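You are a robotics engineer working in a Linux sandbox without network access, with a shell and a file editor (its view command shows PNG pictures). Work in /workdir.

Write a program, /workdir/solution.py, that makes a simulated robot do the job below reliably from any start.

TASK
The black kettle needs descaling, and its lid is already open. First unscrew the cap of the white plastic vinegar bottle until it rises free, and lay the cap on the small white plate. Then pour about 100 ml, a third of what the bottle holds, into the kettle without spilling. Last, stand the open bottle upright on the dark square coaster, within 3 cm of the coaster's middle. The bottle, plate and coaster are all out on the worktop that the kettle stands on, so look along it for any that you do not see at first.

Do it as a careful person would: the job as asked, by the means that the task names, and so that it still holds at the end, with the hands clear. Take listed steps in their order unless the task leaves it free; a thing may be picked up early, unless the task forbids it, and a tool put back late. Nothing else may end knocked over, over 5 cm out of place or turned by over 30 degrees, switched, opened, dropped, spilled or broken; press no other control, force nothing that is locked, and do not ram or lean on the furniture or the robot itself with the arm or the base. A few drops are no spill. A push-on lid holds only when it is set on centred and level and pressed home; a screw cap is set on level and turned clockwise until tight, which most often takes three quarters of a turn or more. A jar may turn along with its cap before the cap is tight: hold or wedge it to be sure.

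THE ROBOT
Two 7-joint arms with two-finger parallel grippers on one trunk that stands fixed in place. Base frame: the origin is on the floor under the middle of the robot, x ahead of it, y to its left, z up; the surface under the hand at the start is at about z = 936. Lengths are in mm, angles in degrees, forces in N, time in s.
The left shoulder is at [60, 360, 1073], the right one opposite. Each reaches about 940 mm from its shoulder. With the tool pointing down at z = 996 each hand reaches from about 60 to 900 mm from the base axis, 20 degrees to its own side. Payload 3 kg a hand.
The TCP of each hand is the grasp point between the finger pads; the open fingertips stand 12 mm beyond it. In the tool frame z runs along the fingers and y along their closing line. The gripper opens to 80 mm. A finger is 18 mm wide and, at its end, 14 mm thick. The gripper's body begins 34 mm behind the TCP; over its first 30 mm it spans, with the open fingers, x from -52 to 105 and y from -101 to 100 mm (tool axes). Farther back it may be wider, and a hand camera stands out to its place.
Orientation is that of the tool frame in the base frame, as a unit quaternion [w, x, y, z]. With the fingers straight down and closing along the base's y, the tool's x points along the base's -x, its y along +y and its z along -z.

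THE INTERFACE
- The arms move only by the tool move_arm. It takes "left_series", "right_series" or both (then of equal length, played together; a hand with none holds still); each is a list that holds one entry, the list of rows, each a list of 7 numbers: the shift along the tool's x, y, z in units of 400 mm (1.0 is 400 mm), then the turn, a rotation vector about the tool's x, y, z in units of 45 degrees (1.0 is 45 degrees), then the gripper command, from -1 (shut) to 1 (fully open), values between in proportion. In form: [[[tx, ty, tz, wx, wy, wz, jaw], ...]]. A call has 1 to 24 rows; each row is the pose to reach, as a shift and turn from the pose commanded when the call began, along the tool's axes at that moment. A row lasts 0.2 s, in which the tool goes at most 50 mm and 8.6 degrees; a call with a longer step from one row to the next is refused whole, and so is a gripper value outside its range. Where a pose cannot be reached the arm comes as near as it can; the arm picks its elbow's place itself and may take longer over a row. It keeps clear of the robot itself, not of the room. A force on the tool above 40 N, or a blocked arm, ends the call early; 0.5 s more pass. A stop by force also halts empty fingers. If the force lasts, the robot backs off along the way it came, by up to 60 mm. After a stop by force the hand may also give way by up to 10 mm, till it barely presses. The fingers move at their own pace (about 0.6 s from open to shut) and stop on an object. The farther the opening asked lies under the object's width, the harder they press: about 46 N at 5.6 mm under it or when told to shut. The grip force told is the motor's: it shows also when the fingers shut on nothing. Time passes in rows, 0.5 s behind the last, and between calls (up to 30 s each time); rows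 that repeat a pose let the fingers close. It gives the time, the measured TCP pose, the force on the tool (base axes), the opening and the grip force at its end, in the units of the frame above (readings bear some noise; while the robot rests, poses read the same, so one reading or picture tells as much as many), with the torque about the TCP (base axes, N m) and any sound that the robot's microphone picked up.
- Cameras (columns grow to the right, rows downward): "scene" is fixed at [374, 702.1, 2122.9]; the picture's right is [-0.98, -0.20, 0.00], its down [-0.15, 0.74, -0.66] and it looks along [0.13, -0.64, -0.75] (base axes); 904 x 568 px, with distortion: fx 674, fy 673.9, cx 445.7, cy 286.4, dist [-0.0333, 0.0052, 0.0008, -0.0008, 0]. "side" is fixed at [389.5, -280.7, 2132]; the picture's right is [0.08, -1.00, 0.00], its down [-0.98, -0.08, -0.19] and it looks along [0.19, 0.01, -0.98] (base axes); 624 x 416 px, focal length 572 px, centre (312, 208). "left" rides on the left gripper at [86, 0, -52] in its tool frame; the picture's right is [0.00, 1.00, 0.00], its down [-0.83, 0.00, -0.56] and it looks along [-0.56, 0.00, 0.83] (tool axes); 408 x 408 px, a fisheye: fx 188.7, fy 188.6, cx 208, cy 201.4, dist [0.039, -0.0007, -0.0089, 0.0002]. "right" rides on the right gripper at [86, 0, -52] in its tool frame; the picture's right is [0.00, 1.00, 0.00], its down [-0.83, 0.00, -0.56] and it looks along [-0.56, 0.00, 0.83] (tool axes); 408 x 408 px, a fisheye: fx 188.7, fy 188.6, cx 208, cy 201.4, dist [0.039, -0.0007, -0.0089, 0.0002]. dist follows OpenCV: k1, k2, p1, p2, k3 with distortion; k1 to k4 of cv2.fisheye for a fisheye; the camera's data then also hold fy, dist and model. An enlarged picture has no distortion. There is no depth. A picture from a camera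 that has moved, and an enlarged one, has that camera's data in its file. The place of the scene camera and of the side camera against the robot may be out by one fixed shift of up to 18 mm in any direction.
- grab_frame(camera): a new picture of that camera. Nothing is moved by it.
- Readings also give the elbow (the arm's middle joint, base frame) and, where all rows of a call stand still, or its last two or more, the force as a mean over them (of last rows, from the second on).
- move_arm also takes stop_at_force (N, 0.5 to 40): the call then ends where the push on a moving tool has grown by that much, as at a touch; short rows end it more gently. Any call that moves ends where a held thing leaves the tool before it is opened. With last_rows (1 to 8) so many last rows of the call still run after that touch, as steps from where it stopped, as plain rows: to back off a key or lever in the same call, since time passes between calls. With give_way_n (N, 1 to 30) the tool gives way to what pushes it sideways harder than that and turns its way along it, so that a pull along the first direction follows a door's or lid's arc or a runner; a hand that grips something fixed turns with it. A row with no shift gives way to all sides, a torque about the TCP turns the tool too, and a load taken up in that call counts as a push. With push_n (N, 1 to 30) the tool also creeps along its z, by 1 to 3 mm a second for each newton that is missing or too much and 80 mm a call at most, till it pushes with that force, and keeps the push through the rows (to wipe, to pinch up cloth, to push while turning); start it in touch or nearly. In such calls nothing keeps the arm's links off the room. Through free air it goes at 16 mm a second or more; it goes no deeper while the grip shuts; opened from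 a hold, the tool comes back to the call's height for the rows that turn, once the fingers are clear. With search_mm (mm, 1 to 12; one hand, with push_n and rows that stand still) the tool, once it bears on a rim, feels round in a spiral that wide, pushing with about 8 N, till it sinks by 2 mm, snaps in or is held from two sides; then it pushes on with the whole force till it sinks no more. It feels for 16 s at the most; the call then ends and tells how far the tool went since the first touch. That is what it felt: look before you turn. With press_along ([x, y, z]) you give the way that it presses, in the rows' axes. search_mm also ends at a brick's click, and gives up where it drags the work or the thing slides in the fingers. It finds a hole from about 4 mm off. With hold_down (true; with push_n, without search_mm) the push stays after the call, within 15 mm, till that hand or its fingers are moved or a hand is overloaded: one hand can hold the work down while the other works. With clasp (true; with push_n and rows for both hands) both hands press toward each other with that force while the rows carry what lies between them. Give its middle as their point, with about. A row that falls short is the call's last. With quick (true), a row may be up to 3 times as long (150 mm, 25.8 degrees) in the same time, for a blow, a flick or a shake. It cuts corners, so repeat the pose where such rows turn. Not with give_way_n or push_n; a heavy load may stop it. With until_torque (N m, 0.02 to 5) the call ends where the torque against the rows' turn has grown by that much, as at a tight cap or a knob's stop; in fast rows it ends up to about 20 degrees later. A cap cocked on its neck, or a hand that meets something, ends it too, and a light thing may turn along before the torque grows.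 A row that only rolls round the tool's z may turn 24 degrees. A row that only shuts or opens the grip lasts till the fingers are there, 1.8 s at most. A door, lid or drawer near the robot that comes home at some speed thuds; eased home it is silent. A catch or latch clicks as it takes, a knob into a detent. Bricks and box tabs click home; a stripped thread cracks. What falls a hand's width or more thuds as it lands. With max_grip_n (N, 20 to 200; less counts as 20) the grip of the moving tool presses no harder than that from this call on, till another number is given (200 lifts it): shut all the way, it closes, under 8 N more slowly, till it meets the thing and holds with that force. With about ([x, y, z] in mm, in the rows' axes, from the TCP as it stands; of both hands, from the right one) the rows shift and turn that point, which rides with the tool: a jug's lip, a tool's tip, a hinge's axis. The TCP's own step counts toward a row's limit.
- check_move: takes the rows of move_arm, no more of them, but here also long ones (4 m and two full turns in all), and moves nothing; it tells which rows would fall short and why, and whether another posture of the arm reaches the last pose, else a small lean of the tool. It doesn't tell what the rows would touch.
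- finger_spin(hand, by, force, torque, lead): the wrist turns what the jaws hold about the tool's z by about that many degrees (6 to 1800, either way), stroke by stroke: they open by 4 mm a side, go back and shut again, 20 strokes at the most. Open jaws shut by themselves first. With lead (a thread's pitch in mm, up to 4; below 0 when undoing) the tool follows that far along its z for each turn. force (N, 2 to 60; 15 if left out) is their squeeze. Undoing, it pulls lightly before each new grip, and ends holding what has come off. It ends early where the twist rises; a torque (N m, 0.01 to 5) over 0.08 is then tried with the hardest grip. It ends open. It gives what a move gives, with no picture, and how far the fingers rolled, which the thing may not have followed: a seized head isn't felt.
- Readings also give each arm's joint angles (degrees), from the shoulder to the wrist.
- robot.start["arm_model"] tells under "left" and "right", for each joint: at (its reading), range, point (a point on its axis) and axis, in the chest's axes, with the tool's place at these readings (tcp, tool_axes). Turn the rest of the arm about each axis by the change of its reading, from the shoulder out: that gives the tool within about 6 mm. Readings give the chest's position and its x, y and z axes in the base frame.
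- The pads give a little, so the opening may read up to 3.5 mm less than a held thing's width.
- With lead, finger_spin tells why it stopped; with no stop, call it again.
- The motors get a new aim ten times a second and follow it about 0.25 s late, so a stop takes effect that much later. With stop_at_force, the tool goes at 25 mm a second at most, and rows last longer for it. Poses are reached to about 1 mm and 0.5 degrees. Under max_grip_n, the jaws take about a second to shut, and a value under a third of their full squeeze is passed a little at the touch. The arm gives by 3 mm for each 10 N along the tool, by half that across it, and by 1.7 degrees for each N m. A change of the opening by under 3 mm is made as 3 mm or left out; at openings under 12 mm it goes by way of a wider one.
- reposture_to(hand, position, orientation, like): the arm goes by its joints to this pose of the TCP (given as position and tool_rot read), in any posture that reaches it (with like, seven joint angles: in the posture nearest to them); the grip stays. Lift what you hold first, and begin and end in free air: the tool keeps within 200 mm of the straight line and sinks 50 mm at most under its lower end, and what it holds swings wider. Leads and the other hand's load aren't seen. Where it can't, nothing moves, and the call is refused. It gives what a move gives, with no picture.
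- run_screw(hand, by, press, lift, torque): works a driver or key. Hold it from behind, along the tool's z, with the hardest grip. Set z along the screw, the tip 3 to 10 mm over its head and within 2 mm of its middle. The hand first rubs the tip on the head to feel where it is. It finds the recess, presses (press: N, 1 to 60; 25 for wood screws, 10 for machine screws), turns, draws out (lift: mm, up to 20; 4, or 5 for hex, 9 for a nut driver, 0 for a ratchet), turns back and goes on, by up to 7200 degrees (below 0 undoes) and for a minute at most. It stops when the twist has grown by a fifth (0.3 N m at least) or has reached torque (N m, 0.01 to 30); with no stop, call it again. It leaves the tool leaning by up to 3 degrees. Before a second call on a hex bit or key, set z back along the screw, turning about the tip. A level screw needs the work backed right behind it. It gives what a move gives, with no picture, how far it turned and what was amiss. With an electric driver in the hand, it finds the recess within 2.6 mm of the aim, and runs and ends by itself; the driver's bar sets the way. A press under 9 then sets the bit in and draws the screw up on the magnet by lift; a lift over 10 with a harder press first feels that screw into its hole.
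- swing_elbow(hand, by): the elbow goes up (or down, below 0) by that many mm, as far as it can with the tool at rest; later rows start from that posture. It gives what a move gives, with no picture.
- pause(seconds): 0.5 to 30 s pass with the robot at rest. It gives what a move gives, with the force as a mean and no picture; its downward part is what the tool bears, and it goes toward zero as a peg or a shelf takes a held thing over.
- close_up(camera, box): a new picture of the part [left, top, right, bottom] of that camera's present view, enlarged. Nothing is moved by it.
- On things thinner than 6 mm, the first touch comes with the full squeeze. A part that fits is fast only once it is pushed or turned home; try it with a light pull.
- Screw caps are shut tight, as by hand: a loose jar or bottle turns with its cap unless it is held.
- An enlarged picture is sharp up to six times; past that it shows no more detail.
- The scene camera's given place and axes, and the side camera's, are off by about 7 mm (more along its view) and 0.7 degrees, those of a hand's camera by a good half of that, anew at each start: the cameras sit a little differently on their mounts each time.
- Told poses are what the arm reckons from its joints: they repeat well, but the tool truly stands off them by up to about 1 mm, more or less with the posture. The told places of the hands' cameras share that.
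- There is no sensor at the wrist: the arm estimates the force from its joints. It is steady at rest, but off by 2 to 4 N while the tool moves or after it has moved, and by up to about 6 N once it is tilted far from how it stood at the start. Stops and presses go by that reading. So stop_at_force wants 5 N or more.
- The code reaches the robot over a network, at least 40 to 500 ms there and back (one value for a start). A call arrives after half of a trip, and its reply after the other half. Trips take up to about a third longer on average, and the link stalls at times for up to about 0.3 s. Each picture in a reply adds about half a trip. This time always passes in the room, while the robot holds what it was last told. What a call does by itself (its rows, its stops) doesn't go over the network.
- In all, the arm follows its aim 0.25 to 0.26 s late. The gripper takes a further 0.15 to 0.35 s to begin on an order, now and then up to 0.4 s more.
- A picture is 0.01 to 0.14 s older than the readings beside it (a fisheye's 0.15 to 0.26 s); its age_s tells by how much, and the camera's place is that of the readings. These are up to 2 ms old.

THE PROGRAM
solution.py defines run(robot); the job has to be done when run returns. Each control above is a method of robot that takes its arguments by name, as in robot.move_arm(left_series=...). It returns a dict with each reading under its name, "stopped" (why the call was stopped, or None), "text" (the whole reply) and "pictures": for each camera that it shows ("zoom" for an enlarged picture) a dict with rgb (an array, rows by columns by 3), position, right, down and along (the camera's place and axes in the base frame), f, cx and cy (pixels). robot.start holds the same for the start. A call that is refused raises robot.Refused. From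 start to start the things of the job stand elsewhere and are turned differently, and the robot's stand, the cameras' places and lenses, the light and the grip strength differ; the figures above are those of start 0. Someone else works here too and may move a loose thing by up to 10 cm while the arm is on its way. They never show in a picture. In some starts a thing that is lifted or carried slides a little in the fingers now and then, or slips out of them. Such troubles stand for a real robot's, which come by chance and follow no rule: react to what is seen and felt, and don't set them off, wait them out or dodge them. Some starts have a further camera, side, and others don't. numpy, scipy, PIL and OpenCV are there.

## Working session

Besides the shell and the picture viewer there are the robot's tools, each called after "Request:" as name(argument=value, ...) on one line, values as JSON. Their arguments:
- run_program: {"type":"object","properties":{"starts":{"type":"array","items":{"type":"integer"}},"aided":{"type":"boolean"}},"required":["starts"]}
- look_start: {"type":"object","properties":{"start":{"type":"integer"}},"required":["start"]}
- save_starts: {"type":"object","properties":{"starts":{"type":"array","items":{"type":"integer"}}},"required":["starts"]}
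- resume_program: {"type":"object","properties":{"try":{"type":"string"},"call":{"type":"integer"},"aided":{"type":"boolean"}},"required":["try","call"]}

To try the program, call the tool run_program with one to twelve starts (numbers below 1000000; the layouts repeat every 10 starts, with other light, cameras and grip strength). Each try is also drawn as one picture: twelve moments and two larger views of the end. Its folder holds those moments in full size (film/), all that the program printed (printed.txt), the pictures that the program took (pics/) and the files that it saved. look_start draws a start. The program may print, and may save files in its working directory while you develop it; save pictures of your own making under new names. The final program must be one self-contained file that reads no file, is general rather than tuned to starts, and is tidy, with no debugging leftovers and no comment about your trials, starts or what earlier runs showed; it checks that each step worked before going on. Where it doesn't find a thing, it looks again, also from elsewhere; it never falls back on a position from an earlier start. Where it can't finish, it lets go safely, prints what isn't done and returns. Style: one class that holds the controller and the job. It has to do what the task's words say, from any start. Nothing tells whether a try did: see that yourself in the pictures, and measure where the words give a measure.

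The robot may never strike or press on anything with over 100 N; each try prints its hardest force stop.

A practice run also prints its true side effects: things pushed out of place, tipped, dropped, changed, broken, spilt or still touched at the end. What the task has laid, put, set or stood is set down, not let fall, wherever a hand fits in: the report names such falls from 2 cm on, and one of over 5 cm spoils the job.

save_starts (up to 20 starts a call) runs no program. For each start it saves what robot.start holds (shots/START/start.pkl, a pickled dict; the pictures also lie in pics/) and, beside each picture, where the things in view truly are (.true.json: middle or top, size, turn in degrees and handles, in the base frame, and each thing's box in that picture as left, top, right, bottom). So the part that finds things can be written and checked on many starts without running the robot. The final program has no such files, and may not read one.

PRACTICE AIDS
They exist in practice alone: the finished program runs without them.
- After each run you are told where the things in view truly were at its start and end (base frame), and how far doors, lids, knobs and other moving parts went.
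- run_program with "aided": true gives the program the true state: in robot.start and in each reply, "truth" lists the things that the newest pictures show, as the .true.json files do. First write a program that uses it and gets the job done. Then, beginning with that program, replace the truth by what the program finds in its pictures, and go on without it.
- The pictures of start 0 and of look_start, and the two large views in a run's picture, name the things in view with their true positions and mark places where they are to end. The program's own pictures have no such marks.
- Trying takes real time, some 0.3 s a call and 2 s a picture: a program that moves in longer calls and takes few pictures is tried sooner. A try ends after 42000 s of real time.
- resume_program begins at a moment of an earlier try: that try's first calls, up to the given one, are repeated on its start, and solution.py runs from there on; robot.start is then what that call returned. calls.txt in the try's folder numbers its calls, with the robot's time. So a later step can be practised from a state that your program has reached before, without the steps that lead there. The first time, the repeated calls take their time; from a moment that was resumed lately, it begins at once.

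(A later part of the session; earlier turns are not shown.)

```bash
cd /workdir; wc -l dev/parts/*.py; cat dev/parts/b_job.py
```

```text
  267 dev/parts/a_vision.py
  632 dev/parts/b_job.py
  141 dev/parts/z_log.py
 1040 total


SHOULDERS = {"left": np.array([60.0, 360.0]), "right": np.array([60.0, -360.0])}
LOOKOUTS = np.array([[380.0, 250, 1330], [500, 220, 1280], [450, 20, 1350], [420, -130, 1380]])
LEFT_HAND_AREA = np.array([[330.0, -330.0], [760.0, 420.0]])
READY = np.array([470.0, -220, 1250])
READY_HEADING = -50.0
READY_JOINTS = [27, -20, 19, 143, -83, 90, -56]
TRAVEL_Z = 1200.0
CARRY_Z = TABLE_Z + 35
CUPBOARD_MARGIN = 255.0
ATTEMPTS = 8

# The bottle's foot and axes in the frame of the hand that holds it. The bottle's x axis runs along the fingers.
HELD_FOOT = np.array([-72.0, 0, 6])
HELD_AXES = np.array([[0.0, 0, 1], [0, -1, 0], [1, 0, 0]])
CAP_MIN_WIDTH = 31.5
CAP_UNDER_TCP = 13.0
PLATE_FLOOR = 8.0
COASTER_HEIGHT = 6.0

# The bottle's foot, from the kettle's, and the hand's heading where the camera sees the kettle beside the bottle.
STAGING = np.array([-290.0, 130, 100])
STAGING_HEADING = -83.0

# Tilt of the bottle; how far its mouth then stands short of the kettle's axis and above the kettle's rim.
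POUR_PATH = np.array([(0, 215, 150), (30, 135, 130), (50, 78, 100), (62, 42, 77), (70, 22, 61), (80, 18, 48),
                      (92, 18, 39), (100, 18, 35)], float)
AIMING_TILT = 64.0
FIRST_POURING_TILT = 81.0

# Tilt of the bottle and how much it then keeps below its lip.
KEPT = np.array([(66, 512), (70, 485), (74, 443), (78, 378), (82, 299), (86, 218), (90, 139), (94, 70), (97, 35)], float)
DOSE = 100.0
ML_PER_NEWTON = 101.0
WEIGHING_NOISE = 2.5
MOST_OVER_LIP = 70.0

# What stands over the lip drains away exponentially. A guess is a fill of the bottle and the time constant of that.
DRAIN_TIME = 3.6
GUESSES = block(np.arange(130, 480, 2), DRAIN_TIME * np.geomspace(0.4, 1.8, 14), [0])[:, :2]

ROW_TIME, CALL_TAIL, ARM_LAG, RIGHTING_TIME = 0.2, 0.5, 0.25, 0.45


def downward(yaw):
    return turn(UP, yaw) @ np.diag([-1.0, 1, -1])


def distance(a, b):
    """Distance along the worktop."""
    return np.linalg.norm(np.asarray(a)[..., :2] - np.asarray(b)[..., :2], axis=-1)


def eased(steps):
    """Shares of a way for about so many rows, gently started and ended."""
    count = max(1, int(np.ceil(steps)))
    return np.cumsum(np.convolve(np.ones(count), np.ones(3))) / (3 * count)


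def easy_heading(foot):
    """The direction in which the right hand points most easily when it holds a bottle at foot."""
    shoulder = SHOULDERS["right"]
    bend = np.interp(distance(foot, shoulder), [400, 550, 750, 850, 900], [70, 60, 50, 40, 30])
    return bearing(foot[:2] - shoulder) - bend


def wrist_gap(foot, heading, place):
    """How far a place lies from the right hand and wrist when they hold a bottle at foot."""
    behind = -turn(UP, heading)[:, 0]
    return distance(place, foot + behind * np.clip((place - foot) @ behind, 0, 300))


def seat(hold):
    """The held bottle's foot and axes in the tool frame, given its slide, its sideways roll and its lean."""
    slide, roll, lean = hold
    askew = turn(UP, roll) @ turn(Y, lean)
    return askew @ (HELD_FOOT - slide * X), askew @ HELD_AXES


def drained(course, times):
    """For each of the GUESSES, how much has left a bottle by these times if tilted along a course of (time, tilt)."""
    fills, drain_times = GUESSES.T
    tick = 0.04
    ticks = np.arange(course[0][0], np.max(times) + 2 * tick, tick)
    lost = [np.zeros_like(fills)]
    for kept in np.interp(np.interp(ticks, *np.transpose(course)), *KEPT.T):
        lost.append(lost[-1] + tick * np.maximum(fills - lost[-1] - kept, 0) / drain_times)
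    return np.array(lost)[np.searchsorted(ticks, times)]


def credence(course, rests):
    """How likely each of the GUESSES is, given rests with (time, force) readings that each have their own offset."""
    misfit = (np.log(GUESSES[:, 1] / DRAIN_TIME) / 0.2) ** 2
    for rest in rests:
        times, forces = zip(*rest)
        gaps = drained(course, times) - np.array(forces)[:, 2:] * ML_PER_NEWTON
        misfit = misfit + len(rest) * gaps.var(0) / WEIGHING_NOISE ** 2
    odds = np.exp((misfit.min() - misfit) / 2)
    return odds / odds.sum()


class Descaling:
    def __init__(self, robot):
        self.robot = robot
        self.now = robot.start
        self.jaws = {"left": 1.0, "right": 1.0}
        self.cameras = {hand: (CAMERA_PLACE, CAMERA_AXES, 0.3) for hand in ("left", "right")}
        self.clear_x = self.pose("left")[0][0] + 30
        self.things = {}
        self.hold = None
        self.has_cap = False
        self.capped = True
        self.course = [(self.now["clock"], 0.0)]

    def run(self):
        steps = [("finding the things", self.survey),
                 ("unscrewing the cap", self.unscrew),
                 ("laying the cap on the plate", self.lay_cap),
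                 ("pouring the vinegar into the kettle", self.pour),
                 ("standing the bottle on the coaster", self.stand_on_coaster)]
        for index, (deed, step) in enumerate(steps):
            try:
                if not any(step() for _ in range(ATTEMPTS)):
                    raise RuntimeError(f"{deed} did not work")
            except (RuntimeError, self.robot.Refused) as trouble:
                print(f"Stopped: {trouble}. Not done: {', '.join(name for name, _ in steps[index:])}.")
                self.let_go()
                return
        print("Done.")

    def let_go(self):
        """Set down what the hands still hold and clear them."""
        for free_hand in (self.free_left, self.free_right):
            try:
                free_hand()
            except (RuntimeError, self.robot.Refused) as trouble:
                print(f"A hand could not be cleared: {trouble}.")

    def free_left(self):
        if self.has_cap:
            self.clear_left()
            self.move("left", self.things["plate"].foot + 60 * UP, downward(0))
            self.lower_to_touch("left", TABLE_Z + CAP_UNDER_TCP)
            self.has_cap = False
        self.grip("left", max(self.width("left"), 56))
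        self.park_left()

    def free_right(self):
        tilt = np.degrees(np.arccos(np.clip(self.pose("right")[1][2, 0], -1, 1)))
        if self.hold is not None and tilt > 10:
            self.course = [(self.now["clock"], tilt)]
            self.tip(0)
            self.stage()
        if self.hold is not None:
            self.put_back()
        self.release_bottle()

    # Moving

    def call(self, control, **arguments):
        self.now = getattr(self.robot, control)(**arguments)
        return self.now

    def pose(self, hand):
        w, x, y, z = self.now[f"{hand}_tool_rot"]
        return np.array(self.now[f"{hand}_position"], float), Rotation.from_quat([x, y, z, w]).as_matrix()

    def width(self, hand):
        return self.now[f"{hand}_gripper_width"]

    def follow(self, hand, poses, **options):
        """Pass through poses, one a row. Returns why the arm stopped early, if it did."""
        for first in range(0, len(poses), 24):
            position, rotation = self.pose(hand)
            rows = [[*(rotation.T @ (place - position) / 400),
                     *Rotation.from_matrix(rotation.T @ axes).as_rotvec(degrees=True) / 45, self.jaws[hand]]
                    for place, axes in poses[first:first + 24]]
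            stopped = self.call("move_arm", **{f"{hand}_series": [np.round(rows, 6).tolist()]}, **options)["stopped"]
            if stopped:
                return stopped
        return None

    def glide(self, hand, poses):
        """Pass through poses in free air. False if a held thing was lost on the way."""
        stopped = self.follow(hand, poses)
        if self.lost_load(hand):
            return False
        if stopped or np.linalg.norm(self.pose(hand)[0] - poses[-1][0]) > 8:
            raise RuntimeError(f"the {hand} hand did not get where it should ({stopped or 'out of reach'})")
        return True

    def move(self, hand, position, rotation=None, step=35, swing=7):
        """Glide straight to a pose, by at most step and swing a row."""
        start, axes = self.pose(hand)
        turning = np.zeros(3) if rotation is None else Rotation.from_matrix(axes.T @ rotation).as_rotvec(degrees=True)
        shares = eased(max(np.linalg.norm(position - start) / step, np.linalg.norm(turning) / swing))
        return self.glide(hand, [(start + (position - start) * share, axes @ turn(turning, share)) for share in shares])

    def rise(self, hand, height):
        position = self.pose(hand)[0]
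        return position[2] > height - 3 or self.move(hand, np.array([*position[:2], height]), step=25)

    def lower_to_touch(self, hand, height):
        """Lower the load till it bears, as it should with the TCP near this height. False if it was lost."""
        for _ in range(ATTEMPTS):
            start, rotation = self.pose(hand)
            poses = [(np.array([*start[:2], z]), rotation) for z in np.arange(start[2] - 2, height - 12, -2)]
            touched = self.follow(hand, poses, stop_at_force=5)
            if self.lost_load(hand):
                return False
            level = self.pose(hand)[0][2]
            if touched and (level < height + 4 or start[2] - 3 < level < height + 15):
                return True
        raise RuntimeError(f"the {hand} hand's load did not come to rest where it should")

    def grip(self, hand, opening):
        self.jaws[hand] = min(opening, 80) / 40 - 1
        self.follow(hand, [self.pose(hand)] * 2)

    def lost_load(self, hand):
        """Notice from the jaws' width that the cap or the bottle has gone."""
        if hand == "left" and self.has_cap and not CAP_MIN_WIDTH < self.width(hand) < 40:
            self.has_cap = False
            return True
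        if hand == "right" and self.hold is not None and not 60 < self.width(hand) < 75:
            self.hold = None
            self.things["bottle"].seen = False
            return True
        return False

    def clear_left(self):
        """Bring the left hand out from under the wall cupboards and up over the things."""
        if self.pose("left")[0][0] > self.clear_x + 5:
            self.rise("left", TABLE_Z + 80)
            self.move("left", np.array([self.clear_x, *self.pose("left")[0][1:]]))
        self.rise("left", TRAVEL_Z)

    def park_left(self, place=LOOKOUTS[0]):
        self.clear_left()
        self.move("left", np.array([min(place[0], self.clear_x), *place[1:]]), downward(0))

    # Seeing

    def picture(self, hand):
        return self.robot.grab_frame(camera=hand)["pictures"][hand]

    def tool_view(self, hand, picture):
        """A picture with the hand's own gripper blanked, placed in the tool frame."""
        view = make_view(picture)
        if self.width(hand) > 79:
            self.cameras[hand] = max(self.cameras[hand], calibrate(view), key=lambda mount: mount[2])
        view.eye, view.axes, _ = self.cameras[hand]
        hide(view, own_parts(self.width(hand)))
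        return view

    def view(self, hand, picture=None):
        """What a hand's camera sees of the room, with the grippers and the hand's own load blanked."""
        view = self.tool_view(hand, picture or self.picture(hand))
        position, rotation = self.pose(hand)
        parts = []
        if hand == "left" and self.has_cap:
            parts.append(revolve([(-8, 22), (18, 22)]))
        if hand == "right" and self.hold is not None:
            foot, axes = seat(self.hold)
            parts += [part * [1.06, 1.06, 1] @ axes.T + foot for part in SHAPES[self.shape("bottle")][1]]
        other_position, other_rotation = self.pose("left" if hand == "right" else "right")
        for part in OTHER_HAND:
            part = (part @ other_rotation.T + other_position - position) @ rotation
            if (part.mean(0) - view.eye) @ view.axes[:, 2] > 0:
                parts.append(part)
        hide(view, parts)
        return moved(view, position, rotation)

    def shape(self, name):
        return "open bottle" if name == "bottle" and not self.capped else name

    def spot(self, name, views, area=WORKTOP, base=TABLE_Z):
        """Note where a thing stands if the views show it."""
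        found = locate(views, self.shape(name), area, base)
        if found:
            self.things[name] = found
        return bool(found)

    def search(self, name):
        """Look for a thing all along the worktop, from one lookout of the left hand after another."""
        for lookout in LOOKOUTS:
            self.park_left(lookout)
            found = self.spot(name, [self.view("left")], LEFT_HAND_AREA if name == "cap" else WORKTOP)
            if found:
                break
        self.park_left()
        return found

    def knows(self, name):
        return name in self.things and self.things[name].seen

    def find(self, name):
        """Where a thing stands; it is searched for if it has not been seen or has been lost from sight."""
        if not (self.knows(name) or self.search(name)):
            raise RuntimeError(f"the {name} is not to be seen")
        return self.things[name].foot

    def stays(self, name, view, slack=np.inf):
        """Note where a known thing is in a new view. False if it is not within slack of where it was."""
        old, views = self.things[name], [view]
        new = refine(views, self.shape(name), old.foot, old.yaw)
        self.note("refine", name, new)
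        if new.support > 0.45:
            self.things[name] = new
        elif not self.spot(name, views, np.array([old.foot[:2] - 130, old.foot[:2] + 130]), old.foot[2]):
            old.seen = False
        return self.things[name].seen and distance(old.foot, self.things[name].foot) < slack

    def measure_hold(self):
        """See from its shoulder and neck how the bottle sits in the fingers."""
        view = self.tool_view("right", self.picture("right"))

        def upper_outline(eye):
            points, tangents = silhouette(SHAPES[self.shape("bottle")][1], eye, 1.5)
            return points[points[:, 2] > 100], tangents[points[:, 2] > 100]

        hold, support = max((fit_outline([view], None, upper_outline, seat, guess)
                             for guess in block(range(0, 49, 8), [-4, 0, 4], [0])), key=lambda fit: fit[1])
        self.note("hold", hold, support)
        if support > 0.5:
            self.hold = hold

    # Handling the bottle

    def hand_pose(self, place, axes, height=0.0):
        """The right hand's pose that gives the bottle these axes, with its point at that height at place."""
        hold = np.zeros(3) if self.hold is None else self.hold
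        foot, held_axes = seat(hold)
        rotation = axes @ seat(hold * [1, 1, 0])[1].T
        return place - rotation @ (foot + height * held_axes[:, 2]), rotation

    def bottle_point(self, height=0.0):
        """Where the held bottle's axis is, at this height over its foot."""
        position, rotation = self.pose("right")
        foot, axes = seat(self.hold)
        return position + rotation @ (foot + height * axes[:, 2])

    def heading(self):
        return bearing(self.pose("right")[1][:, 2])

    def heading_for(self, foot):
        """A heading for the right hand at foot that keeps it away from the plate and the kettle."""
        easy = easy_heading(foot)

        def cost(heading):
            plate, kettle = (wrist_gap(foot, heading, self.things[name].foot) for name in ("plate", "kettle"))
            return max(0, 150 - plate) ** 2 / 100 + max(0, 230 - kettle) + abs(heading - easy)

        return min(np.arange(easy - 5, min(easy + 26, bearing(foot[:2] - SHOULDERS["right"]) - 15), 5), key=cost)

    def take_bottle(self):
        """Have the bottle in the right hand."""
        for _ in range(ATTEMPTS):
            if self.hold is None and self.close_in():
                self.grip("right", 0)
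                self.hold = np.zeros(3)
                self.lost_load("right")
            if self.hold is not None:
                return
        raise RuntimeError("the bottle could not be taken")

    def close_in(self):
        """Bring the open right hand round the bottle, looking on the way. False if the bottle has moved."""
        self.release_bottle()
        axes = turn(UP, self.heading_for(self.find("bottle")))
        for back, up, slack in ((90, TRAVEL_Z - TABLE_Z + HELD_FOOT[0], 20), (90, 90, 15), (90, 0, 15), (45, 0, 5)):
            self.move("right", *self.hand_pose(self.things["bottle"].foot + axes @ [-back, 0, up], axes), step=25)
            if not self.stays("bottle", self.view("right"), slack):
                return False
        return self.move("right", *self.hand_pose(self.things["bottle"].foot, axes), step=15)

    def release_bottle(self):
        """Open the right hand, draw it back from the bottle and raise it."""
        if self.jaws["right"] < 1:
            self.hold = None
            self.grip("right", 80)
            position, rotation = self.pose("right")
            self.move("right", position + rotation @ [0, 0, -85] + 3 * UP, step=15)
        self.rise("right", TRAVEL_Z)

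    def carry(self, foot, heading, step=20):
        return self.move("right", *self.hand_pose(foot, turn(UP, heading)), step=step, swing=5)

    def lift_bottle(self):
        """Take the bottle and lift it clear of the worktop. False if it has to be taken anew."""
        self.take_bottle()
        foot = self.bottle_point()
        return foot[2] > CARRY_Z - 10 or (self.carry(np.array([*foot[:2], CARRY_Z]), self.heading(), step=10)
                                          and self.keeps_hold(12))

    def keeps_hold(self, slide, roll=8):
        """True if the bottle has slid and rolled by less than this. Else it is put back, to be taken anew."""
        self.measure_hold()
        if self.hold[0] < slide and abs(self.hold[1]) < roll:
            return True
        self.put_back()
        return False

    def put_back(self):
        """Stand the bottle where it last stood and let it go."""
        foot = self.things["bottle"].foot
        if self.set_down(foot, self.heading_for(foot)):
            self.release_bottle()

    def set_down(self, foot, heading):
        """Carry the upright bottle to just over foot and lower it till it stands. False if it was lost."""
        if distance(self.bottle_point(), foot) > 15:
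            if not self.carry(np.array([*foot[:2], CARRY_Z]), heading):
                return False
            self.measure_hold()
        if not self.lower_to_touch("right", foot[2] - HELD_FOOT[0] + self.hold[0]):
            return False
        self.things["bottle"].foot = np.array([*self.bottle_point(60)[:2], foot[2]])
        return True

    def shift_bottle(self, shortfall):
        """Have the bottle stand, held, on a free spot of the worktop where shortfall is not positive."""
        self.take_bottle()
        bottle, plate, coaster, kettle = (self.things[name].foot for name in ("bottle", "plate", "coaster", "kettle"))

        def cost(place):
            wants = [shortfall(place), 400 - distance(place, SHOULDERS["right"]), 2 * (125 - distance(place, coaster)),
                     210 - wrist_gap(place, easy_heading(place), plate), 250 - distance(place, kettle)]
            return 10 * np.maximum(wants, 0).sum() + distance(place, bottle)

        spot = min(block(self.clear_x - np.arange(0, 170, 10), np.arange(-480, 0, 10), [TABLE_Z]), key=cost)
        return distance(spot, bottle) < 20 or (self.lift_bottle() and self.set_down(spot, easy_heading(spot)))

    # The job

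    def survey(self):
        views = [self.view(hand, self.robot.start["pictures"][hand]) for hand in ("left", "right")]
        names = ("kettle", "bottle", "plate", "coaster")
        for name in names:
            self.spot(name, views)
        for name in names:
            self.find(name)
        self.clear_x = self.things["kettle"].foot[0] - CUPBOARD_MARGIN
        self.park_left()
        x, y, z, w = Rotation.from_matrix(turn(UP, READY_HEADING) @ HELD_AXES.T).as_quat()
        self.call("reposture_to", hand="right", position=READY.tolist(), orientation=[w, x, y, z], like=READY_JOINTS)
        return np.linalg.norm(self.pose("right")[0] - READY) < 8

    def unscrew(self):
        if not (self.shift_bottle(lambda place: distance(place, SHOULDERS["left"]) - 715) and self.keeps_hold(10, 2.5)):
            return False
        foot = np.array([*self.bottle_point(BOTTLE_HEIGHT)[:2], TABLE_Z])
        self.move("left", foot + UP * (BOTTLE_HEIGHT + 75), downward(self.heading() - 30))
        seen = refine([self.view("left")], "bottle", foot, 0)
        self.note("refine", "bottle", seen)
        if seen.support > 0.45 and distance(seen.foot, foot) < 10:
            foot = seen.foot
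        self.grip("left", 56)
        self.move("left", foot + UP * BOTTLE_HEIGHT, step=15)
        self.grip("left", 0)
        if self.width("left") < CAP_MIN_WIDTH:
            self.grip("left", 80)
            self.park_left()
            return False
        for attempt in range(4):
            if self.capped or attempt:
                self.call("finger_spin", hand="left", by=-720, force=40, torque=2.0, lead=-3)
            position, rotation = self.pose("left")
            upward = [(position + UP * height, rotation) for height in range(3, 19, 3)]
            if self.now["left_gripper_force"] > 3 and not self.follow("left", upward, stop_at_force=10):
                break
            if self.width("left") < CAP_MIN_WIDTH:
                break
        else:
            raise RuntimeError("the cap does not come off")
        self.has_cap, self.capped = True, False
        self.rise("left", TRAVEL_Z)
        return True

    def hover_left(self, name):
        """Bring the left hand down to just over a thing, looking on the way. False if the thing has moved."""
        self.find(name)
        self.clear_left()
        for height, leeway, slack in ((TRAVEL_Z - TABLE_Z, 0, 25), (130, 60, 15)):
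            place = self.things[name].foot + height * UP
            place[0] = min(place[0], self.clear_x + leeway)
            if not (self.move("left", place, downward(0)) and self.stays(name, self.view("left"), slack)):
                return False
        return self.move("left", self.things[name].foot + 50 * UP)

    def fetch_cap(self):
        """Take the cap up again after it has left the fingers, from the bottle's neck or else from the worktop."""
        self.grip("left", 80)
        self.park_left()
        if not self.knows("cap") and self.unscrew():
            return self.has_cap
        cap = self.find("cap")
        if not (self.shift_bottle(lambda place: 230 - wrist_gap(place, easy_heading(place), cap))
                and self.hover_left("cap")):
            return False
        self.grip("left", 56)
        self.move("left", self.things.pop("cap").foot + UP * (CAP_UNDER_TCP + 2), step=10)
        self.grip("left", 0)
        self.has_cap = True
        return not self.lost_load("left") and self.rise("left", TABLE_Z + 80)

    def lay_cap(self):
        if not ((self.has_cap or self.fetch_cap()) and self.hover_left("plate")):
            return False
        floor = self.things["plate"].foot + PLATE_FLOOR * UP
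        felt = (self.move("left", floor + UP * (CAP_UNDER_TCP + 12), step=12)
                and self.lower_to_touch("left", floor[2] + CAP_UNDER_TCP))
        self.has_cap = False
        self.grip("left", 56)
        self.rise("left", TABLE_Z + 90)
        view = self.view("left")
        fits = [refine([view], "cap", floor + shift, 0) for shift in block([-15, 0, 15], [-15, 0, 15], [0])]
        self.note("refine", "cap", max(fits, key=lambda fit: fit.support))
        seen = max(fit.support for fit in fits) > 0.4 and self.stays("plate", view, 30)
        self.grip("left", 80)
        self.park_left()
        return seen or (felt and not self.search("cap"))

    def stage(self):
        """Hold the upright bottle a little way before the kettle."""
        return self.carry(self.things["kettle"].foot + STAGING, STAGING_HEADING)

    def pour_pose(self, tilt):
        kettle = self.things["kettle"]
        frame = turn(UP, np.clip(kettle.yaw + 5, -115, -95))
        short, above = (np.interp(tilt, POUR_PATH[:, 0], POUR_PATH[:, column]) for column in (1, 2))
        short += self.hold[0] * np.interp(tilt, [70, 80], [0.5, 0])
        mouth = kettle.foot + frame @ [-8, -short, KETTLE_HEIGHT + above]
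        return self.hand_pose(mouth, frame @ turn(X, -tilt), BOTTLE_HEIGHT)

    def tip(self, tilt, wait=0.0):
        """After waiting, tilt the bottle along the pouring path and note when it had which tilt."""
        start = self.course[-1][1]
        tilts = start + (tilt - start) * eased(abs(tilt - start) / 3)
        still = [self.pose("right")] * round(wait / ROW_TIME)
        if not self.glide("right", still + [self.pour_pose(angle) for angle in tilts]):
            raise RuntimeError("the bottle slipped out of the hand")
        times = self.now["clock"] - CALL_TAIL + ARM_LAG - ROW_TIME * np.arange(len(tilts), -1, -1)
        self.course += zip(times, [start, *tilts])

    def takes_aim(self):
        """Correct the leaning bottle for any slide. False if it slid too far or the kettle is not under it."""
        self.measure_hold()
        kettle = self.things["kettle"]
        seen = refine([self.view("right")], "kettle", kettle.foot, kettle.yaw)
        self.note("refine", "kettle", seen)
        if not self.move("right", *self.pour_pose(AIMING_TILT), step=10, swing=3):
            raise RuntimeError("the bottle slipped out of the hand")
        return self.hold[0] < 30 and seen.support > 0.3 and distance(seen.foot, kettle.foot) < 15

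    def weigh(self):
        """The time and the force on the resting right hand."""
        self.follow("right", [self.pose("right")])
        return self.now["clock"] - CALL_TAIL - ROW_TIME / 2, np.array(self.now["right_mean force"])

    def meter(self):
        """Tilt the bottle step by step till the dose has run out, right it and return how much ran out.

        Forces compare only while the arm rests. The losses felt at rest tell the bottle's fill and how fast it
        drains, and these tell what runs out while the arm moves.
        """
        self.course = self.course[-1:]
        self.tip(FIRST_POURING_TILT)
        rests = [[self.weigh()]]
        for _ in range(28):
            (earlier, old_force), (time, force) = rests[-1][-1], self.weigh()
            if distance(force, old_force) > 0.2:
                rests.append([])
            rests[-1].append((time, force))
            odds, period = credence(self.course, rests), time - earlier
            waits = np.arange(0, period + 0.3, ROW_TIME)
            lost = drained(self.course, time + period + RIGHTING_TIME + waits)
            totals, tilt = lost @ odds, self.course[-1][1]
            left = GUESSES[:, 0] - lost[0]
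            most = left @ odds + min(20, 1.5 * np.sqrt(np.cov(left, aweights=odds, ddof=0)))
            self.note("meter", round(time, 2), tilt, "total", totals[0], "guess", odds @ GUESSES, "most", most)
            if totals[-1] > DOSE - 3:
                self.tip(0, waits[np.argmin(abs(totals - DOSE))])
                return min(totals, key=lambda total: abs(total - DOSE))
            goal = np.interp(min(MOST_OVER_LIP, DOSE + 20 - totals[0]) - most, -KEPT[:, 1], KEPT[:, 0])
            if goal > tilt + 0.8 and (len(rests[-1]) >= 4 or totals[0] < 10):
                self.tip(min(goal, tilt + 3))
                rests.append([self.weigh()])
        self.tip(0)
        raise RuntimeError("the dose did not run out")

    def pour(self):
        self.find("kettle")
        if not (self.lift_bottle() and self.stage() and self.keeps_hold(20)
                and self.stays("kettle", self.view("right"), 20) and self.move("right", *self.pour_pose(0), step=20, swing=5)):
            return False
        self.tip(AIMING_TILT)
        if not self.takes_aim():
            self.tip(0)
            return False
        print(f"Poured about {self.meter():.0f} ml.")
        self.measure_hold()
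        self.stage()
        return True

    def stand_on_coaster(self):
        if not self.lift_bottle():
            return False
        heading = self.heading_for(self.find("coaster"))
        if not self.carry(self.things["coaster"].foot + [-30, -130, 45], heading - 10):
            return False
        self.measure_hold()
        if not self.stays("coaster", self.view("left"), 20):
            self.stage()
            return False
        if not self.set_down(self.things["coaster"].foot + COASTER_HEIGHT * UP, heading):
            return False
        self.release_bottle()
        self.stays("bottle", self.view("right"))
        self.move("right", self.pose("right")[0] - 160 * Y)
        bottle, view = self.find("bottle"), self.view("left")
        hide(view, [part * [1.2, 1.2, 1] + bottle for part in BODY_PARTS])
        self.stays("coaster", view)
        return distance(bottle, self.find("coaster")) < 20

    def note(self, *values):
        pass


def run(robot):
    Descaling(robot).run()
```

```bash
cd /workdir; cat dev/parts/z_log.py; cat dev/mk.sh; cat dev/sim_meter.py; ls runs | tail -20
```

```text
import pickle, traceback, io, time
OUT = io.StringIO()
def say(*a): print(*a, file=OUT)
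np.set_printoptions(precision=1, suppress=True, linewidth=200)
TRUE = {'kettle': 'electric kettle', 'bottle': 'white vinegar bottle', 'coaster': 'slate coaster', 'plate': 'used plate', 'cap': 'lid'}


DRAWS = 0
DRY = False
FAULTS = {}


class Logged(Descaling):
    def __init__(self, robot):
        super().__init__(robot)
        self.T = {t['name']: t for t in robot.start.get('truth', [])}
        self.n = 0; self.log = []; self.shots = []; self.t0 = time.time()
        b = self.T.get(TRUE['bottle']); self.faults = set(FAULTS.get(int(b['centre'][0]), ())) if b else set()
        say('faults', self.faults)

    def true_foot(self, name):
        t = self.T.get(TRUE[name])
        if not t: return None
        c = np.array(t['centre'], float)
        if name == 'kettle': c -= 31.5 * turn(UP, t['yaw'])[:, 0]
        return c

    def call(self, control, **k):
        import sys
        raw = self.robot.grab_frame(**k) if control == 'grab_frame' else super().call(control, **k)
        r = {**self.now, 'stopped': None, **raw}; self.n += 1
        f = sys._getframe(1); who = []
        while f.f_code.co_name not in ('run', '<genexpr>'):
            if f.f_code.co_name not in ('follow', 'call', 'picture'): who.append(f.f_code.co_name)
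            f = f.f_back
        old = dict(self.T)
        for t in r.get('truth', []): self.T[t['name']] = t
        s = ''
        for name, key in TRUE.items():
            if key in old and np.linalg.norm(np.subtract(old[key]['centre'], self.T[key]['centre'])) > 2.5 and not (name == 'bottle' and self.hold is not None) and not (name == 'cap' and (self.has_cap or (self.hold is not None and self.capped))):
                s += f" MOVED {name} {old[key]['centre']}->{self.T[key]['centre']} tilt {self.T[key].get('tilt')}"
        now = {t['name']: t for t in r.get('truth', [])}
        if self.hold is not None and TRUE['bottle'] in now:
            p, R = self.pose('right'); t = now[TRUE['bottle']]
            s += f" B {(t['centre'] - p) @ R} t{t['tilt']}/{np.degrees(np.arccos(min(1, R[2, 0]))):.0f}"
        if self.has_cap and 'lid' in now:
            p, R = self.pose('left'); t = now['lid']; s += f" C {(t['centre'] - p) @ R} t{t['tilt']}"
        h = 'left' if 'left_series' in k or 'left' in (k.get('hand'), k.get('camera')) else 'right'
        if 'weigh' in who: s += f" M {r.get('right_mean force')} T {r['right_wrist_torque']}"
        short = [(a, r[a]) for a in r if 'short' in a]
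        say(f"{self.n} {r['clock']:.1f} [{time.time() - self.t0:.0f}] {'<'.join(who)} {h[0]} {np.array(r[h + '_position'])} F{np.array(r[h + '_ft_force'])} w{r[h + '_gripper_width']}/{r[h + '_gripper_force']:.0f}{s}",
              'STOP ' + r['stopped'] if r['stopped'] else '', short or '', *[r[a] for a in r if 'sound' in a or 'heard' in a])
        e = {a: b for a, b in r.items() if a != 'pictures'}
        e.update(control=control, args=k, who=who, T=dict(self.T), hold=self.hold, has_cap=self.has_cap, capped=self.capped, n=self.n,
                 things={a: dict(vars(b)) for a, b in self.things.items()})
        if control == 'grab_frame': e['picture'] = r['pictures'][k['camera']]; e['hand'] = k['camera']
        self.log.append(e)
        return r

    def picture(self, hand):
        return self.call('grab_frame', camera=hand)['pictures'][hand]

    def spot(self, name, views, *a, **k):
        ok = super().spot(name, views, *a, **k); f = self.things.get(name); t = self.true_foot(name)
        say('     spot', name, 'NOT FOUND' if not ok else f"{f.foot} yaw {f.yaw:.0f} score {f.score:.2f} sup {f.support:.2f} err {(f.foot - t)[:2] if t is not None else ''}")
        return ok

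    def draws(self):
        p, R = self.pose('right'); F = []
        for i in range(DRAWS):
            r = self.robot.move_arm(right_series=[[[0, 0, 0, a / 45, 0, 0, -1] for a in (1.5, 0, -1.5, 0, 0, 0)]])
            F.append([*r['right_ft_force'], *r['right_wrist_torque']])
        if DRAWS:
            self.now = r; F = np.array(F); self.shots.append(F)
            say('     DRAWS', *F.mean(0).round(3), 'sd', *F.std(0).round(2), 'corr', np.corrcoef(F[1:, 2], F[:-1, 2])[0, 1].round(2), r['right_joint angles'])

    def stage(self):
        ok = super().stage()
        if len(self.shots) < 2 and ok: self.draws()
        return ok

    def fault(self, name):
        if name in self.faults:
            self.faults.remove(name); say('!!!!! FAULT', name); return True

    def fumble(self, hand, opening):
        self.grip(hand, opening); self.grip(hand, 0)

    def survey(self):
        ok = super().survey()
        if self.fault('beliefs'):
            self.things['bottle'].foot += [-50, -70, 0]
        return ok

    def rise(self, hand, height):
        if self.has_cap and self.fault('cap_on_neck'): self.fumble('left', 44)
        return super().rise(hand, height)

    def hover_left(self, name):
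        if name == 'plate' and self.fault('cap_midway'):
            self.move('left', (self.pose('left')[0] * 0.35 + self.things['plate'].foot * 0.65) * [1, 1, 0] + UP * 1060); self.fumble('left', 44)
        if name == 'plate' and self.fault('cap_raise'): raise RuntimeError('test')
        if name == 'plate' and self.fault('plate'): self.things['plate'].foot += [30, -90, 0]
        return super().hover_left(name)

    def pour(self):
        if self.fault('kettle'): self.things['kettle'].foot += [-50, 60, 0]
        return super().pour()

    def stand_on_coaster(self):
        if self.fault('coaster'): self.things['coaster'].foot += [-60, -70, 0]
        return super().stand_on_coaster()

    def keeps_hold(self, *a):
        if not self.capped and self.fault('bottle_drop'): self.fumble('right', 80)
        return super().keeps_hold(*a)

    def meter(self):
        if self.fault('pour_raise'): raise RuntimeError('test')
        if DRY:
            self.tip(0); return 0
        return super().meter()

    def note(self, *v):
        if v[0] == 'refine':
            t = self.true_foot(v[1]); v = ('refine', v[1], v[2].foot, round(v[2].yaw), v[2].support, 'err', (v[2].foot - t)[:2] if t is not None else '')
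        say('     ', *[round(a, 2) if isinstance(a, float) else a for a in v])


def run(robot):
    job = Logged(robot)
    try:
        job.run()
    except Exception:
        print(traceback.format_exc())
    start = {a: b for a, b in robot.start.items() if a != 'pictures'}
    start['pictures'] = {h: robot.start['pictures'][h] for h in ('left', 'right') if h in robot.start.get('pictures', {})}
    pickle.dump(dict(start=start, cameras=job.cameras, log=job.log, course=job.course, draws=job.shots), open('log.pkl', 'wb'))
    open('log.txt', 'w').write(OUT.getvalue())
cd /workdir; cat dev/parts/a_vision.py dev/parts/b_job.py dev/parts/z_log.py > solution.py; python3 -c "import solution"
"""offline test of meter() against a stand-in flow law"""
from rp import *
class Fake(Descaling):
    def __init__(s,V0,law,lat,off,rs):
        s.V=s.V0=V0; s.law=law; s.lat=lat; s.t=0; s.cmd=[(-1,64.)]; s.course=[(0,64.)]; s.now={'clock':0}; s.off=off; s.rs=rs; s.bias=np.zeros(3); s.active=0; s.top=0; s.k=1+rs.randn()*0.07
    def adv(s,T):
        W=[]
        for _ in range(int(round(T/0.01))):
            s.t+=0.01; th=np.interp(s.t-0.25,*np.transpose(s.cmd))+s.off; s.active+=0.01*(th>74); s.top=max(s.top,th)
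            s.V-=0.01*s.law(max(s.V-(300+s.k*(np.interp(th,*KEPT.T)-300)),0)); W.append(s.V)
        return np.mean(W)
    def pose(s,h): return None
    def pour_pose(s,a): return a
    def follow(s,h,poses):
        s.adv(s.lat*s.rs.uniform(1,1.5)); s.cmd.append((s.t,s.cmd[-1][1])); mv=any(p is not None for p in poses)
        for i,p in enumerate(poses): s.cmd.append((s.t+0.2*(i+1),s.cmd[-1][1] if p is None else p))
        m=s.adv(0.2*len(poses)); s.adv(0.5)
        if mv: s.bias=s.rs.randn(3)*0.6
        s.now={'clock':round(s.t,1),'right_mean force':np.round(s.bias+[0,0,-m/101]+s.rs.randn(3)*0.022,2)}
    def glide(s,h,poses): s.follow(h,poses); return True
if __name__=='__main__':
  rs=np.random.RandomState(0)
  for name,law in (('lin3.4',lambda e:e/3.4),('lin2.5',lambda e:e/2.5),('lin4.5',lambda e:e/4.5),('pow1.5',lambda e:13*(e/45)**1.5),('pow2',lambda e:13*(e/45)**2)):
    R=[]
    for V0 in (220,250,270,285,300,315,330,350,380):
        r=[]
        for k in range(8):
            f=Fake(V0,law,rs.uniform(.04,.5),rs.randn()*.5,rs)
            try: f.meter()
            except RuntimeError: print('raise',V0)
            r.append((f.V0-f.V,f.active,f.top))
        R.append(r)
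    R=np.array(R); print(name,'mean',R[...,0].mean(1).round(),'min/max',R[...,0].min().round(),R[...,0].max().round(),'time',R[...,1].mean(1),'sd',R[...,0].std().round(1),'top',R[...,2].max().round(1))
015_start42
015_start43
015_start44
015_start45
015_start46
015_start47
015_start48
015_start49
016_start23
016_start29
016_start50
016_start51
016_start52
016_start53
016_start54
016_start55
016_start56
016_start57
016_start58
016_start59
```

```bash
cd /workdir; grep -n -B8 -A14 "meter" runs/016_start53/log.txt | cut -c1-260 | head -70; echo; grep -n -B3 -A3 "meter" runs/016_start52/log.txt | cut -c1-230 | head -70
```

```text
64-      refine kettle [ 790.4 -534.9  936. ] -103 0.57 err [-4.8  5.7]
65-45 95.0 [253] glide<move<pour<pour r [ 579.1 -485.8 1183. ] F[-0.1  1.4 -5.6] w68.6/37 B [22.  -0.2  7.4] t0/1  
66-46 100.6 [266] glide<tip<pour<pour r [ 654.2 -496.  1170.3] F[-0.3  0.  -5.2] w68.6/37 B [21.6 -0.   8.2] t63/63  
67-47 100.6 [269] measure_hold<takes_aim<pour<pour r [ 654.2 -496.  1170.3] F[-0.3  0.  -5.2] w68.6/37 B [21.6 -0.   8.2] t63/63  
68-      hold [ 0.8 -0.7 -2. ] 0.88
69-48 100.6 [272] view<takes_aim<pour<pour r [ 654.2 -496.  1170.3] F[-0.3  0.  -5.2] w68.6/37 B [21.6 -0.   8.2] t63/63  
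70-      refine kettle [ 793.  -537.4  936. ] -105 0.62 err [-2.2  3.2]
71-49 103.2 [276] glide<move<takes_aim<pour<pour r [ 653.2 -497.  1171. ] F[ 0.   0.7 -5. ] w68.6/37 B [21.7  0.3  8.2] t63/63  
72:50 105.5 [372] glide<tip<meter<meter<pour<pour r [ 663.7 -497.4 1177.2] F[ 0.6  0.9 -6.2] w68.6/37 B [22.   0.   7.5] t80/80  
73:51 106.5 [472] weigh<meter<meter<pour<pour r [ 663.8 -497.6 1176.9] F[ 0.8  0.4 -5.3] w68.6/38 B [21.7 -0.5  7.3] t81/81 M [0.57, 0.41, -5.56] T [-0.07, 0.06, -0.12]  
74:52 107.4 [581] weigh<meter<meter<pour<pour r [ 663.8 -497.6 1176.9] F[ 0.6  0.4 -5.3] w68.6/38 B [21.7 -0.5  7.3] t81/81 M [0.63, 0.43, -5.31] T [-0.06, 0.06, -0.11]  
75:      meter 106.8 81.0 total 84.65 guess [454.1   3.4] most 387.21
76:53 112.9 [1014] glide<tip<meter<meter<pour<pour r [ 601.8 -489.1 1178.4] F[ 0.9 -0.2 -4.3] w68.6/37 B [22.2  0.5  8.5] t30/30  
77:54 115.8 [1025] glide<tip<meter<meter<pour<pour r [ 580.6 -485.1 1183.3] F[ 0.1  0.4 -5.8] w68.6/37 B [21.7  0.1  8.1] t1/1  
78-55 115.8 [1027] measure_hold<pour<pour r [ 580.6 -485.1 1183.3] F[ 0.1  0.4 -5.8] w68.6/37 B [21.7  0.1  8.1] t1/1  
79-      hold [ 0.9 -0.7 -1.9] 0.89
80-56 119.3 [1037] glide<move<carry<stage<stage<pour<pour r [ 499.5 -401.2 1109.2] F[ 0.7 -0.2 -4.9] w68.6/37 B [21.8  0.1  7.8] t1/1  
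81-57 122.2 [1047] glide<move<carry<stand_on_coaster<stand_on_coaster r [ 486.6 -245.4 1053.7] F[ 1.  -1.1 -5.2] w68.6/37 B [22.3 -0.1  7.8] t1/1  
82-58 122.2 [1050] measure_hold<stand_on_coaster<stand_on_coaster r [ 486.6 -245.4 1053.7] F[ 1.  -1.1 -5.2] w68.6/37 B [22.3 -0.1  7.8] t1/1  
83-      hold [ 1.3 -0.6 -2.7] 0.72
84-59 122.2 [1055] view<stand_on_coaster<stand_on_coaster l [ 379.4  249.1 1329.5] F[-0.5 -0.4  1.6] w79.6/0 B [22.3 -0.1  7.8] t1/1  
85-      refine coaster [ 519.9 -118.4  936. ] 45 0.68 err [-0.1  0.6]
86-60 126.0 [1062] glide<move<carry<set_down<stand_on_coaster<stand_on_coaster r [ 517.5 -117.4 1044.3] F[ 1.7 -0.6 -3.4] w68.6/38 B [21.7 -0.1  7.9] t0/0  
87-61 126.0 [1066] measure_hold<set_down<stand_on_coaster<stand_on_coaster r [ 517.5 -117.4 1044.3] F[ 1.7 -0.6 -3.4] w68.6/38 B [21.7 -0.1  7.9] t0/0  
88-      hold [ 0.6 -0.7 -2.6] 0.87
89-62 131.1 [1081] lower_to_touch<set_down<stand_on_coaster<stand_on_coaster r [ 518.2 -117.5 1014.3] F[ 2.5  0.1 -2.2] w68.6/37 B [21.7 -0.3  8.1] t0/0 STOP stopped in row 17 (right hand): the force on the tool changed by as much as was asked; the commanded p
90-63 132.7 [1086] grip<release_bottle<stand_on_coaster<stand_on_coaster r [ 518.3 -117.5 1014.5] F[ 2.4 -0.3  0.3] w79.6/0  
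91-64 135.0 [1092] glide<move<release_bottle<stand_on_coaster<stand_on_coaster r [ 447.8  -68.6 1016.8] F[ 2.2 -1.3 -0.3] w79.6/0  

63-43 96.5 [267] view<takes_aim<pour<pour r [ 705.6 -451.3 1169.6] F[-2.9 -2.  -0.6] w67.1/38 B [21.8 -0.1  6.9] t64/64  
64-      refine kettle [ 843.6 -489.7  936. ] -105 0.67 err [-1.5 -0.1]
65-44 99.3 [271] glide<move<takes_aim<pour<pour r [ 704.9 -451.7 1170.9] F[-2.4 -2.3 -0.6] w67.1/38 B [22.2 -0.5  6.4] t65/65  
66:45 101.7 [403] glide<tip<meter<meter<pour<pour r [ 715.1 -452.3 1177.6] F[-3.  -0.4 -0.9] w67.1/38 B [22.3 -0.1  6.6] t81/81  
67:46 102.7 [575] weigh<meter<meter<pour<pour r [ 715.2 -452.5 1176.8] F[-3.4 -0.8  0.3] w67.1/38 B [22.2 -0.1  6.4] t81/81 M [-3.34, -0.88, 0.14] T [0.46, -0.12, 0.27]  
68:47 103.8 [808] weigh<meter<meter<pour<pour r [ 715.2 -452.5 1176.8] F[-3.  -1.1  0. ] w67.1/38 B [22.2 -0.1  6.4] t81/81 M [-3.33, -0.88, 0.15] T [0.44, -0.12, 0.23]  
69:      meter 103.2 81.0 total 1.23 guess [238.    3.7] most 256.76
70:48 105.1 [1009] glide<tip<meter<meter<pour<pour r [ 713.2 -452.5 1181.4] F[-2.5  0.  -1.8] w67.1/38 B [22.1  0.5  6.4] t84/84  
71:49 106.1 [1252] weigh<meter<meter<pour<pour r [ 713.2 -452.4 1181.4] F[-2.6 -0.1 -1.6] w67.1/37 B [22.1  0.5  6.5] t84/84 M [-2.61, 0.15, -1.53] T [0.31, -0.01, 0.06]  
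72:50 107.1 [1478] weigh<meter<meter<pour<pour r [ 713.2 -452.4 1181.4] F[-2.7  0.2 -1.5] w67.1/37 B [22.1  0.5  6.5] t84/84 M [-2.64, 0.18, -1.47] T [0.31, -0.01, 0.08]  
73:      meter 106.5 84.0 total 13.67 guess [256.8   3.7] most 263.11
74:51 108.1 [1714] weigh<meter<meter<pour<pour r [ 713.2 -452.4 1181.4] F[-2.9  0.1 -1.4] w67.1/37 B [22.1  0.5  6.5] t84/84 M [-2.62, 0.13, -1.42] T [0.32, -0.01, 0.1]  
75:      meter 107.5 84.0 total 22.78 guess [289.9   3.8] most 287.12
76:52 109.1 [1956] weigh<meter<meter<pour<pour r [ 713.2 -452.4 1181.4] F[-2.5  0.1 -1.4] w67.1/38 B [22.1  0.5  6.5] t84/84 M [-2.62, 0.17, -1.42] T [0.32, -0.01, 0.06]  
77:      meter 108.5 84.0 total 20.02 guess [284.1   3.7] most 278.04
78:53 110.6 [2299] glide<tip<meter<meter<pour<pour r [ 713.6 -452.5 1184.3] F[-3.1 -0.5  0.4] w67.1/38 B [21.7  0.4  6.3] t87/87  
79:54 111.6 [2544] weigh<meter<meter<pour<pour r [ 713.5 -452.5 1184.4] F[-3.  -0.4  0.3] w67.1/37 B [21.7  0.3  6.3] t87/87 M [-2.96, -0.31, 0.24] T [0.35, -0.13, 0.16]  
80:55 112.6 [2750] weigh<meter<meter<pour<pour r [ 713.5 -452.5 1184.4] F[-3.2 -0.2  0.4] w67.1/38 B [21.7  0.3  6.3] t87/87 M [-2.96, -0.27, 0.31] T [0.34, -0.13, 0.19]  
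81:      meter 112.0 86.5 total 53.36 guess [284.6   3.9] most 240.04
82:56 113.6 [2909] weigh<meter<meter<pour<pour r [ 713.5 -452.5 1184.4] F[-3.  -0.4  0.4] w67.1/38 B [21.7  0.3  6.3] t87/87 M [-3.02, -0.25, 0.39] T [0.34, -0.13, 0.17]  
83:      meter 113.0 86.5 total 58.29 guess [284.7   3.9] most 233.7
84:57 114.6 [3039] weigh<meter<meter<pour<pour r [ 713.5 -452.5 1184.4] F[-3.  -0.2  0.3] w67.1/38 B [21.7  0.3  6.3] t87/87 M [-3.01, -0.24, 0.46] T [0.33, -0.13, 0.17]  
85:      meter 114.0 86.5 total 62.58 guess [284.9   3.9] most 228.88
86:58 116.1 [3206] glide<tip<meter<meter<pour<pour r [ 712.3 -452.6 1186. ] F[-2.5 -0.7  0.2] w67.1/38 B [22.   0.6  7.4] t89/89  
87:59 117.0 [3325] weigh<meter<meter<pour<pour r [ 712.4 -452.5 1186. ] F[-2.1 -0.7  0.3] w67.1/38 B [21.7  0.6  6.5] t89/89 M [-2.21, -0.76, 0.31] T [0.39, -0.07, 0.19]  
88:60 118.1 [3446] weigh<meter<meter<pour<pour r [ 712.4 -452.5 1186.1] F[-2.2 -0.8  0.5] w67.1/37 B [21.7  0.5  6.5] t89/89 M [-2.17, -0.78, 0.44] T [0.4, -0.07, 0.2]  
89:      meter 117.5 88.36 total 93.31 guess [284.8   3.8] most 199.28
90:61 123.7 [4008] glide<tip<meter<meter<pour<pour r [ 663.5 -445.1 1175.3] F[-2.6 -2.2  1. ] w67.1/38 B [21.6 -0.2  6.9] t39/39  
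91:62 127.3 [4285] glide<tip<meter<meter<pour<pour r [ 632.  -440.8 1182.9] F[-2.5 -0.8 -0.8] w67.1/37 B [22.1  0.2  6.3] t0/0  
92-63 127.3 [4311] measure_hold<pour<pour r [ 632.  -440.8 1182.9] F[-2.5 -0.8 -0.8] w67.1/37 B [22.1  0.1  7.3] t0/0  
93-      hold [ 0.9  0.4 -1.1] 0.93
94-64 131.0 [4580] glide<move<carry<stage<stage<pour<pour r [ 550.9 -354.  1108.5] F[-2.4 -1.2  0.9] w67.1/38 B [21.5 -0.2  6.1] t0/0  
```

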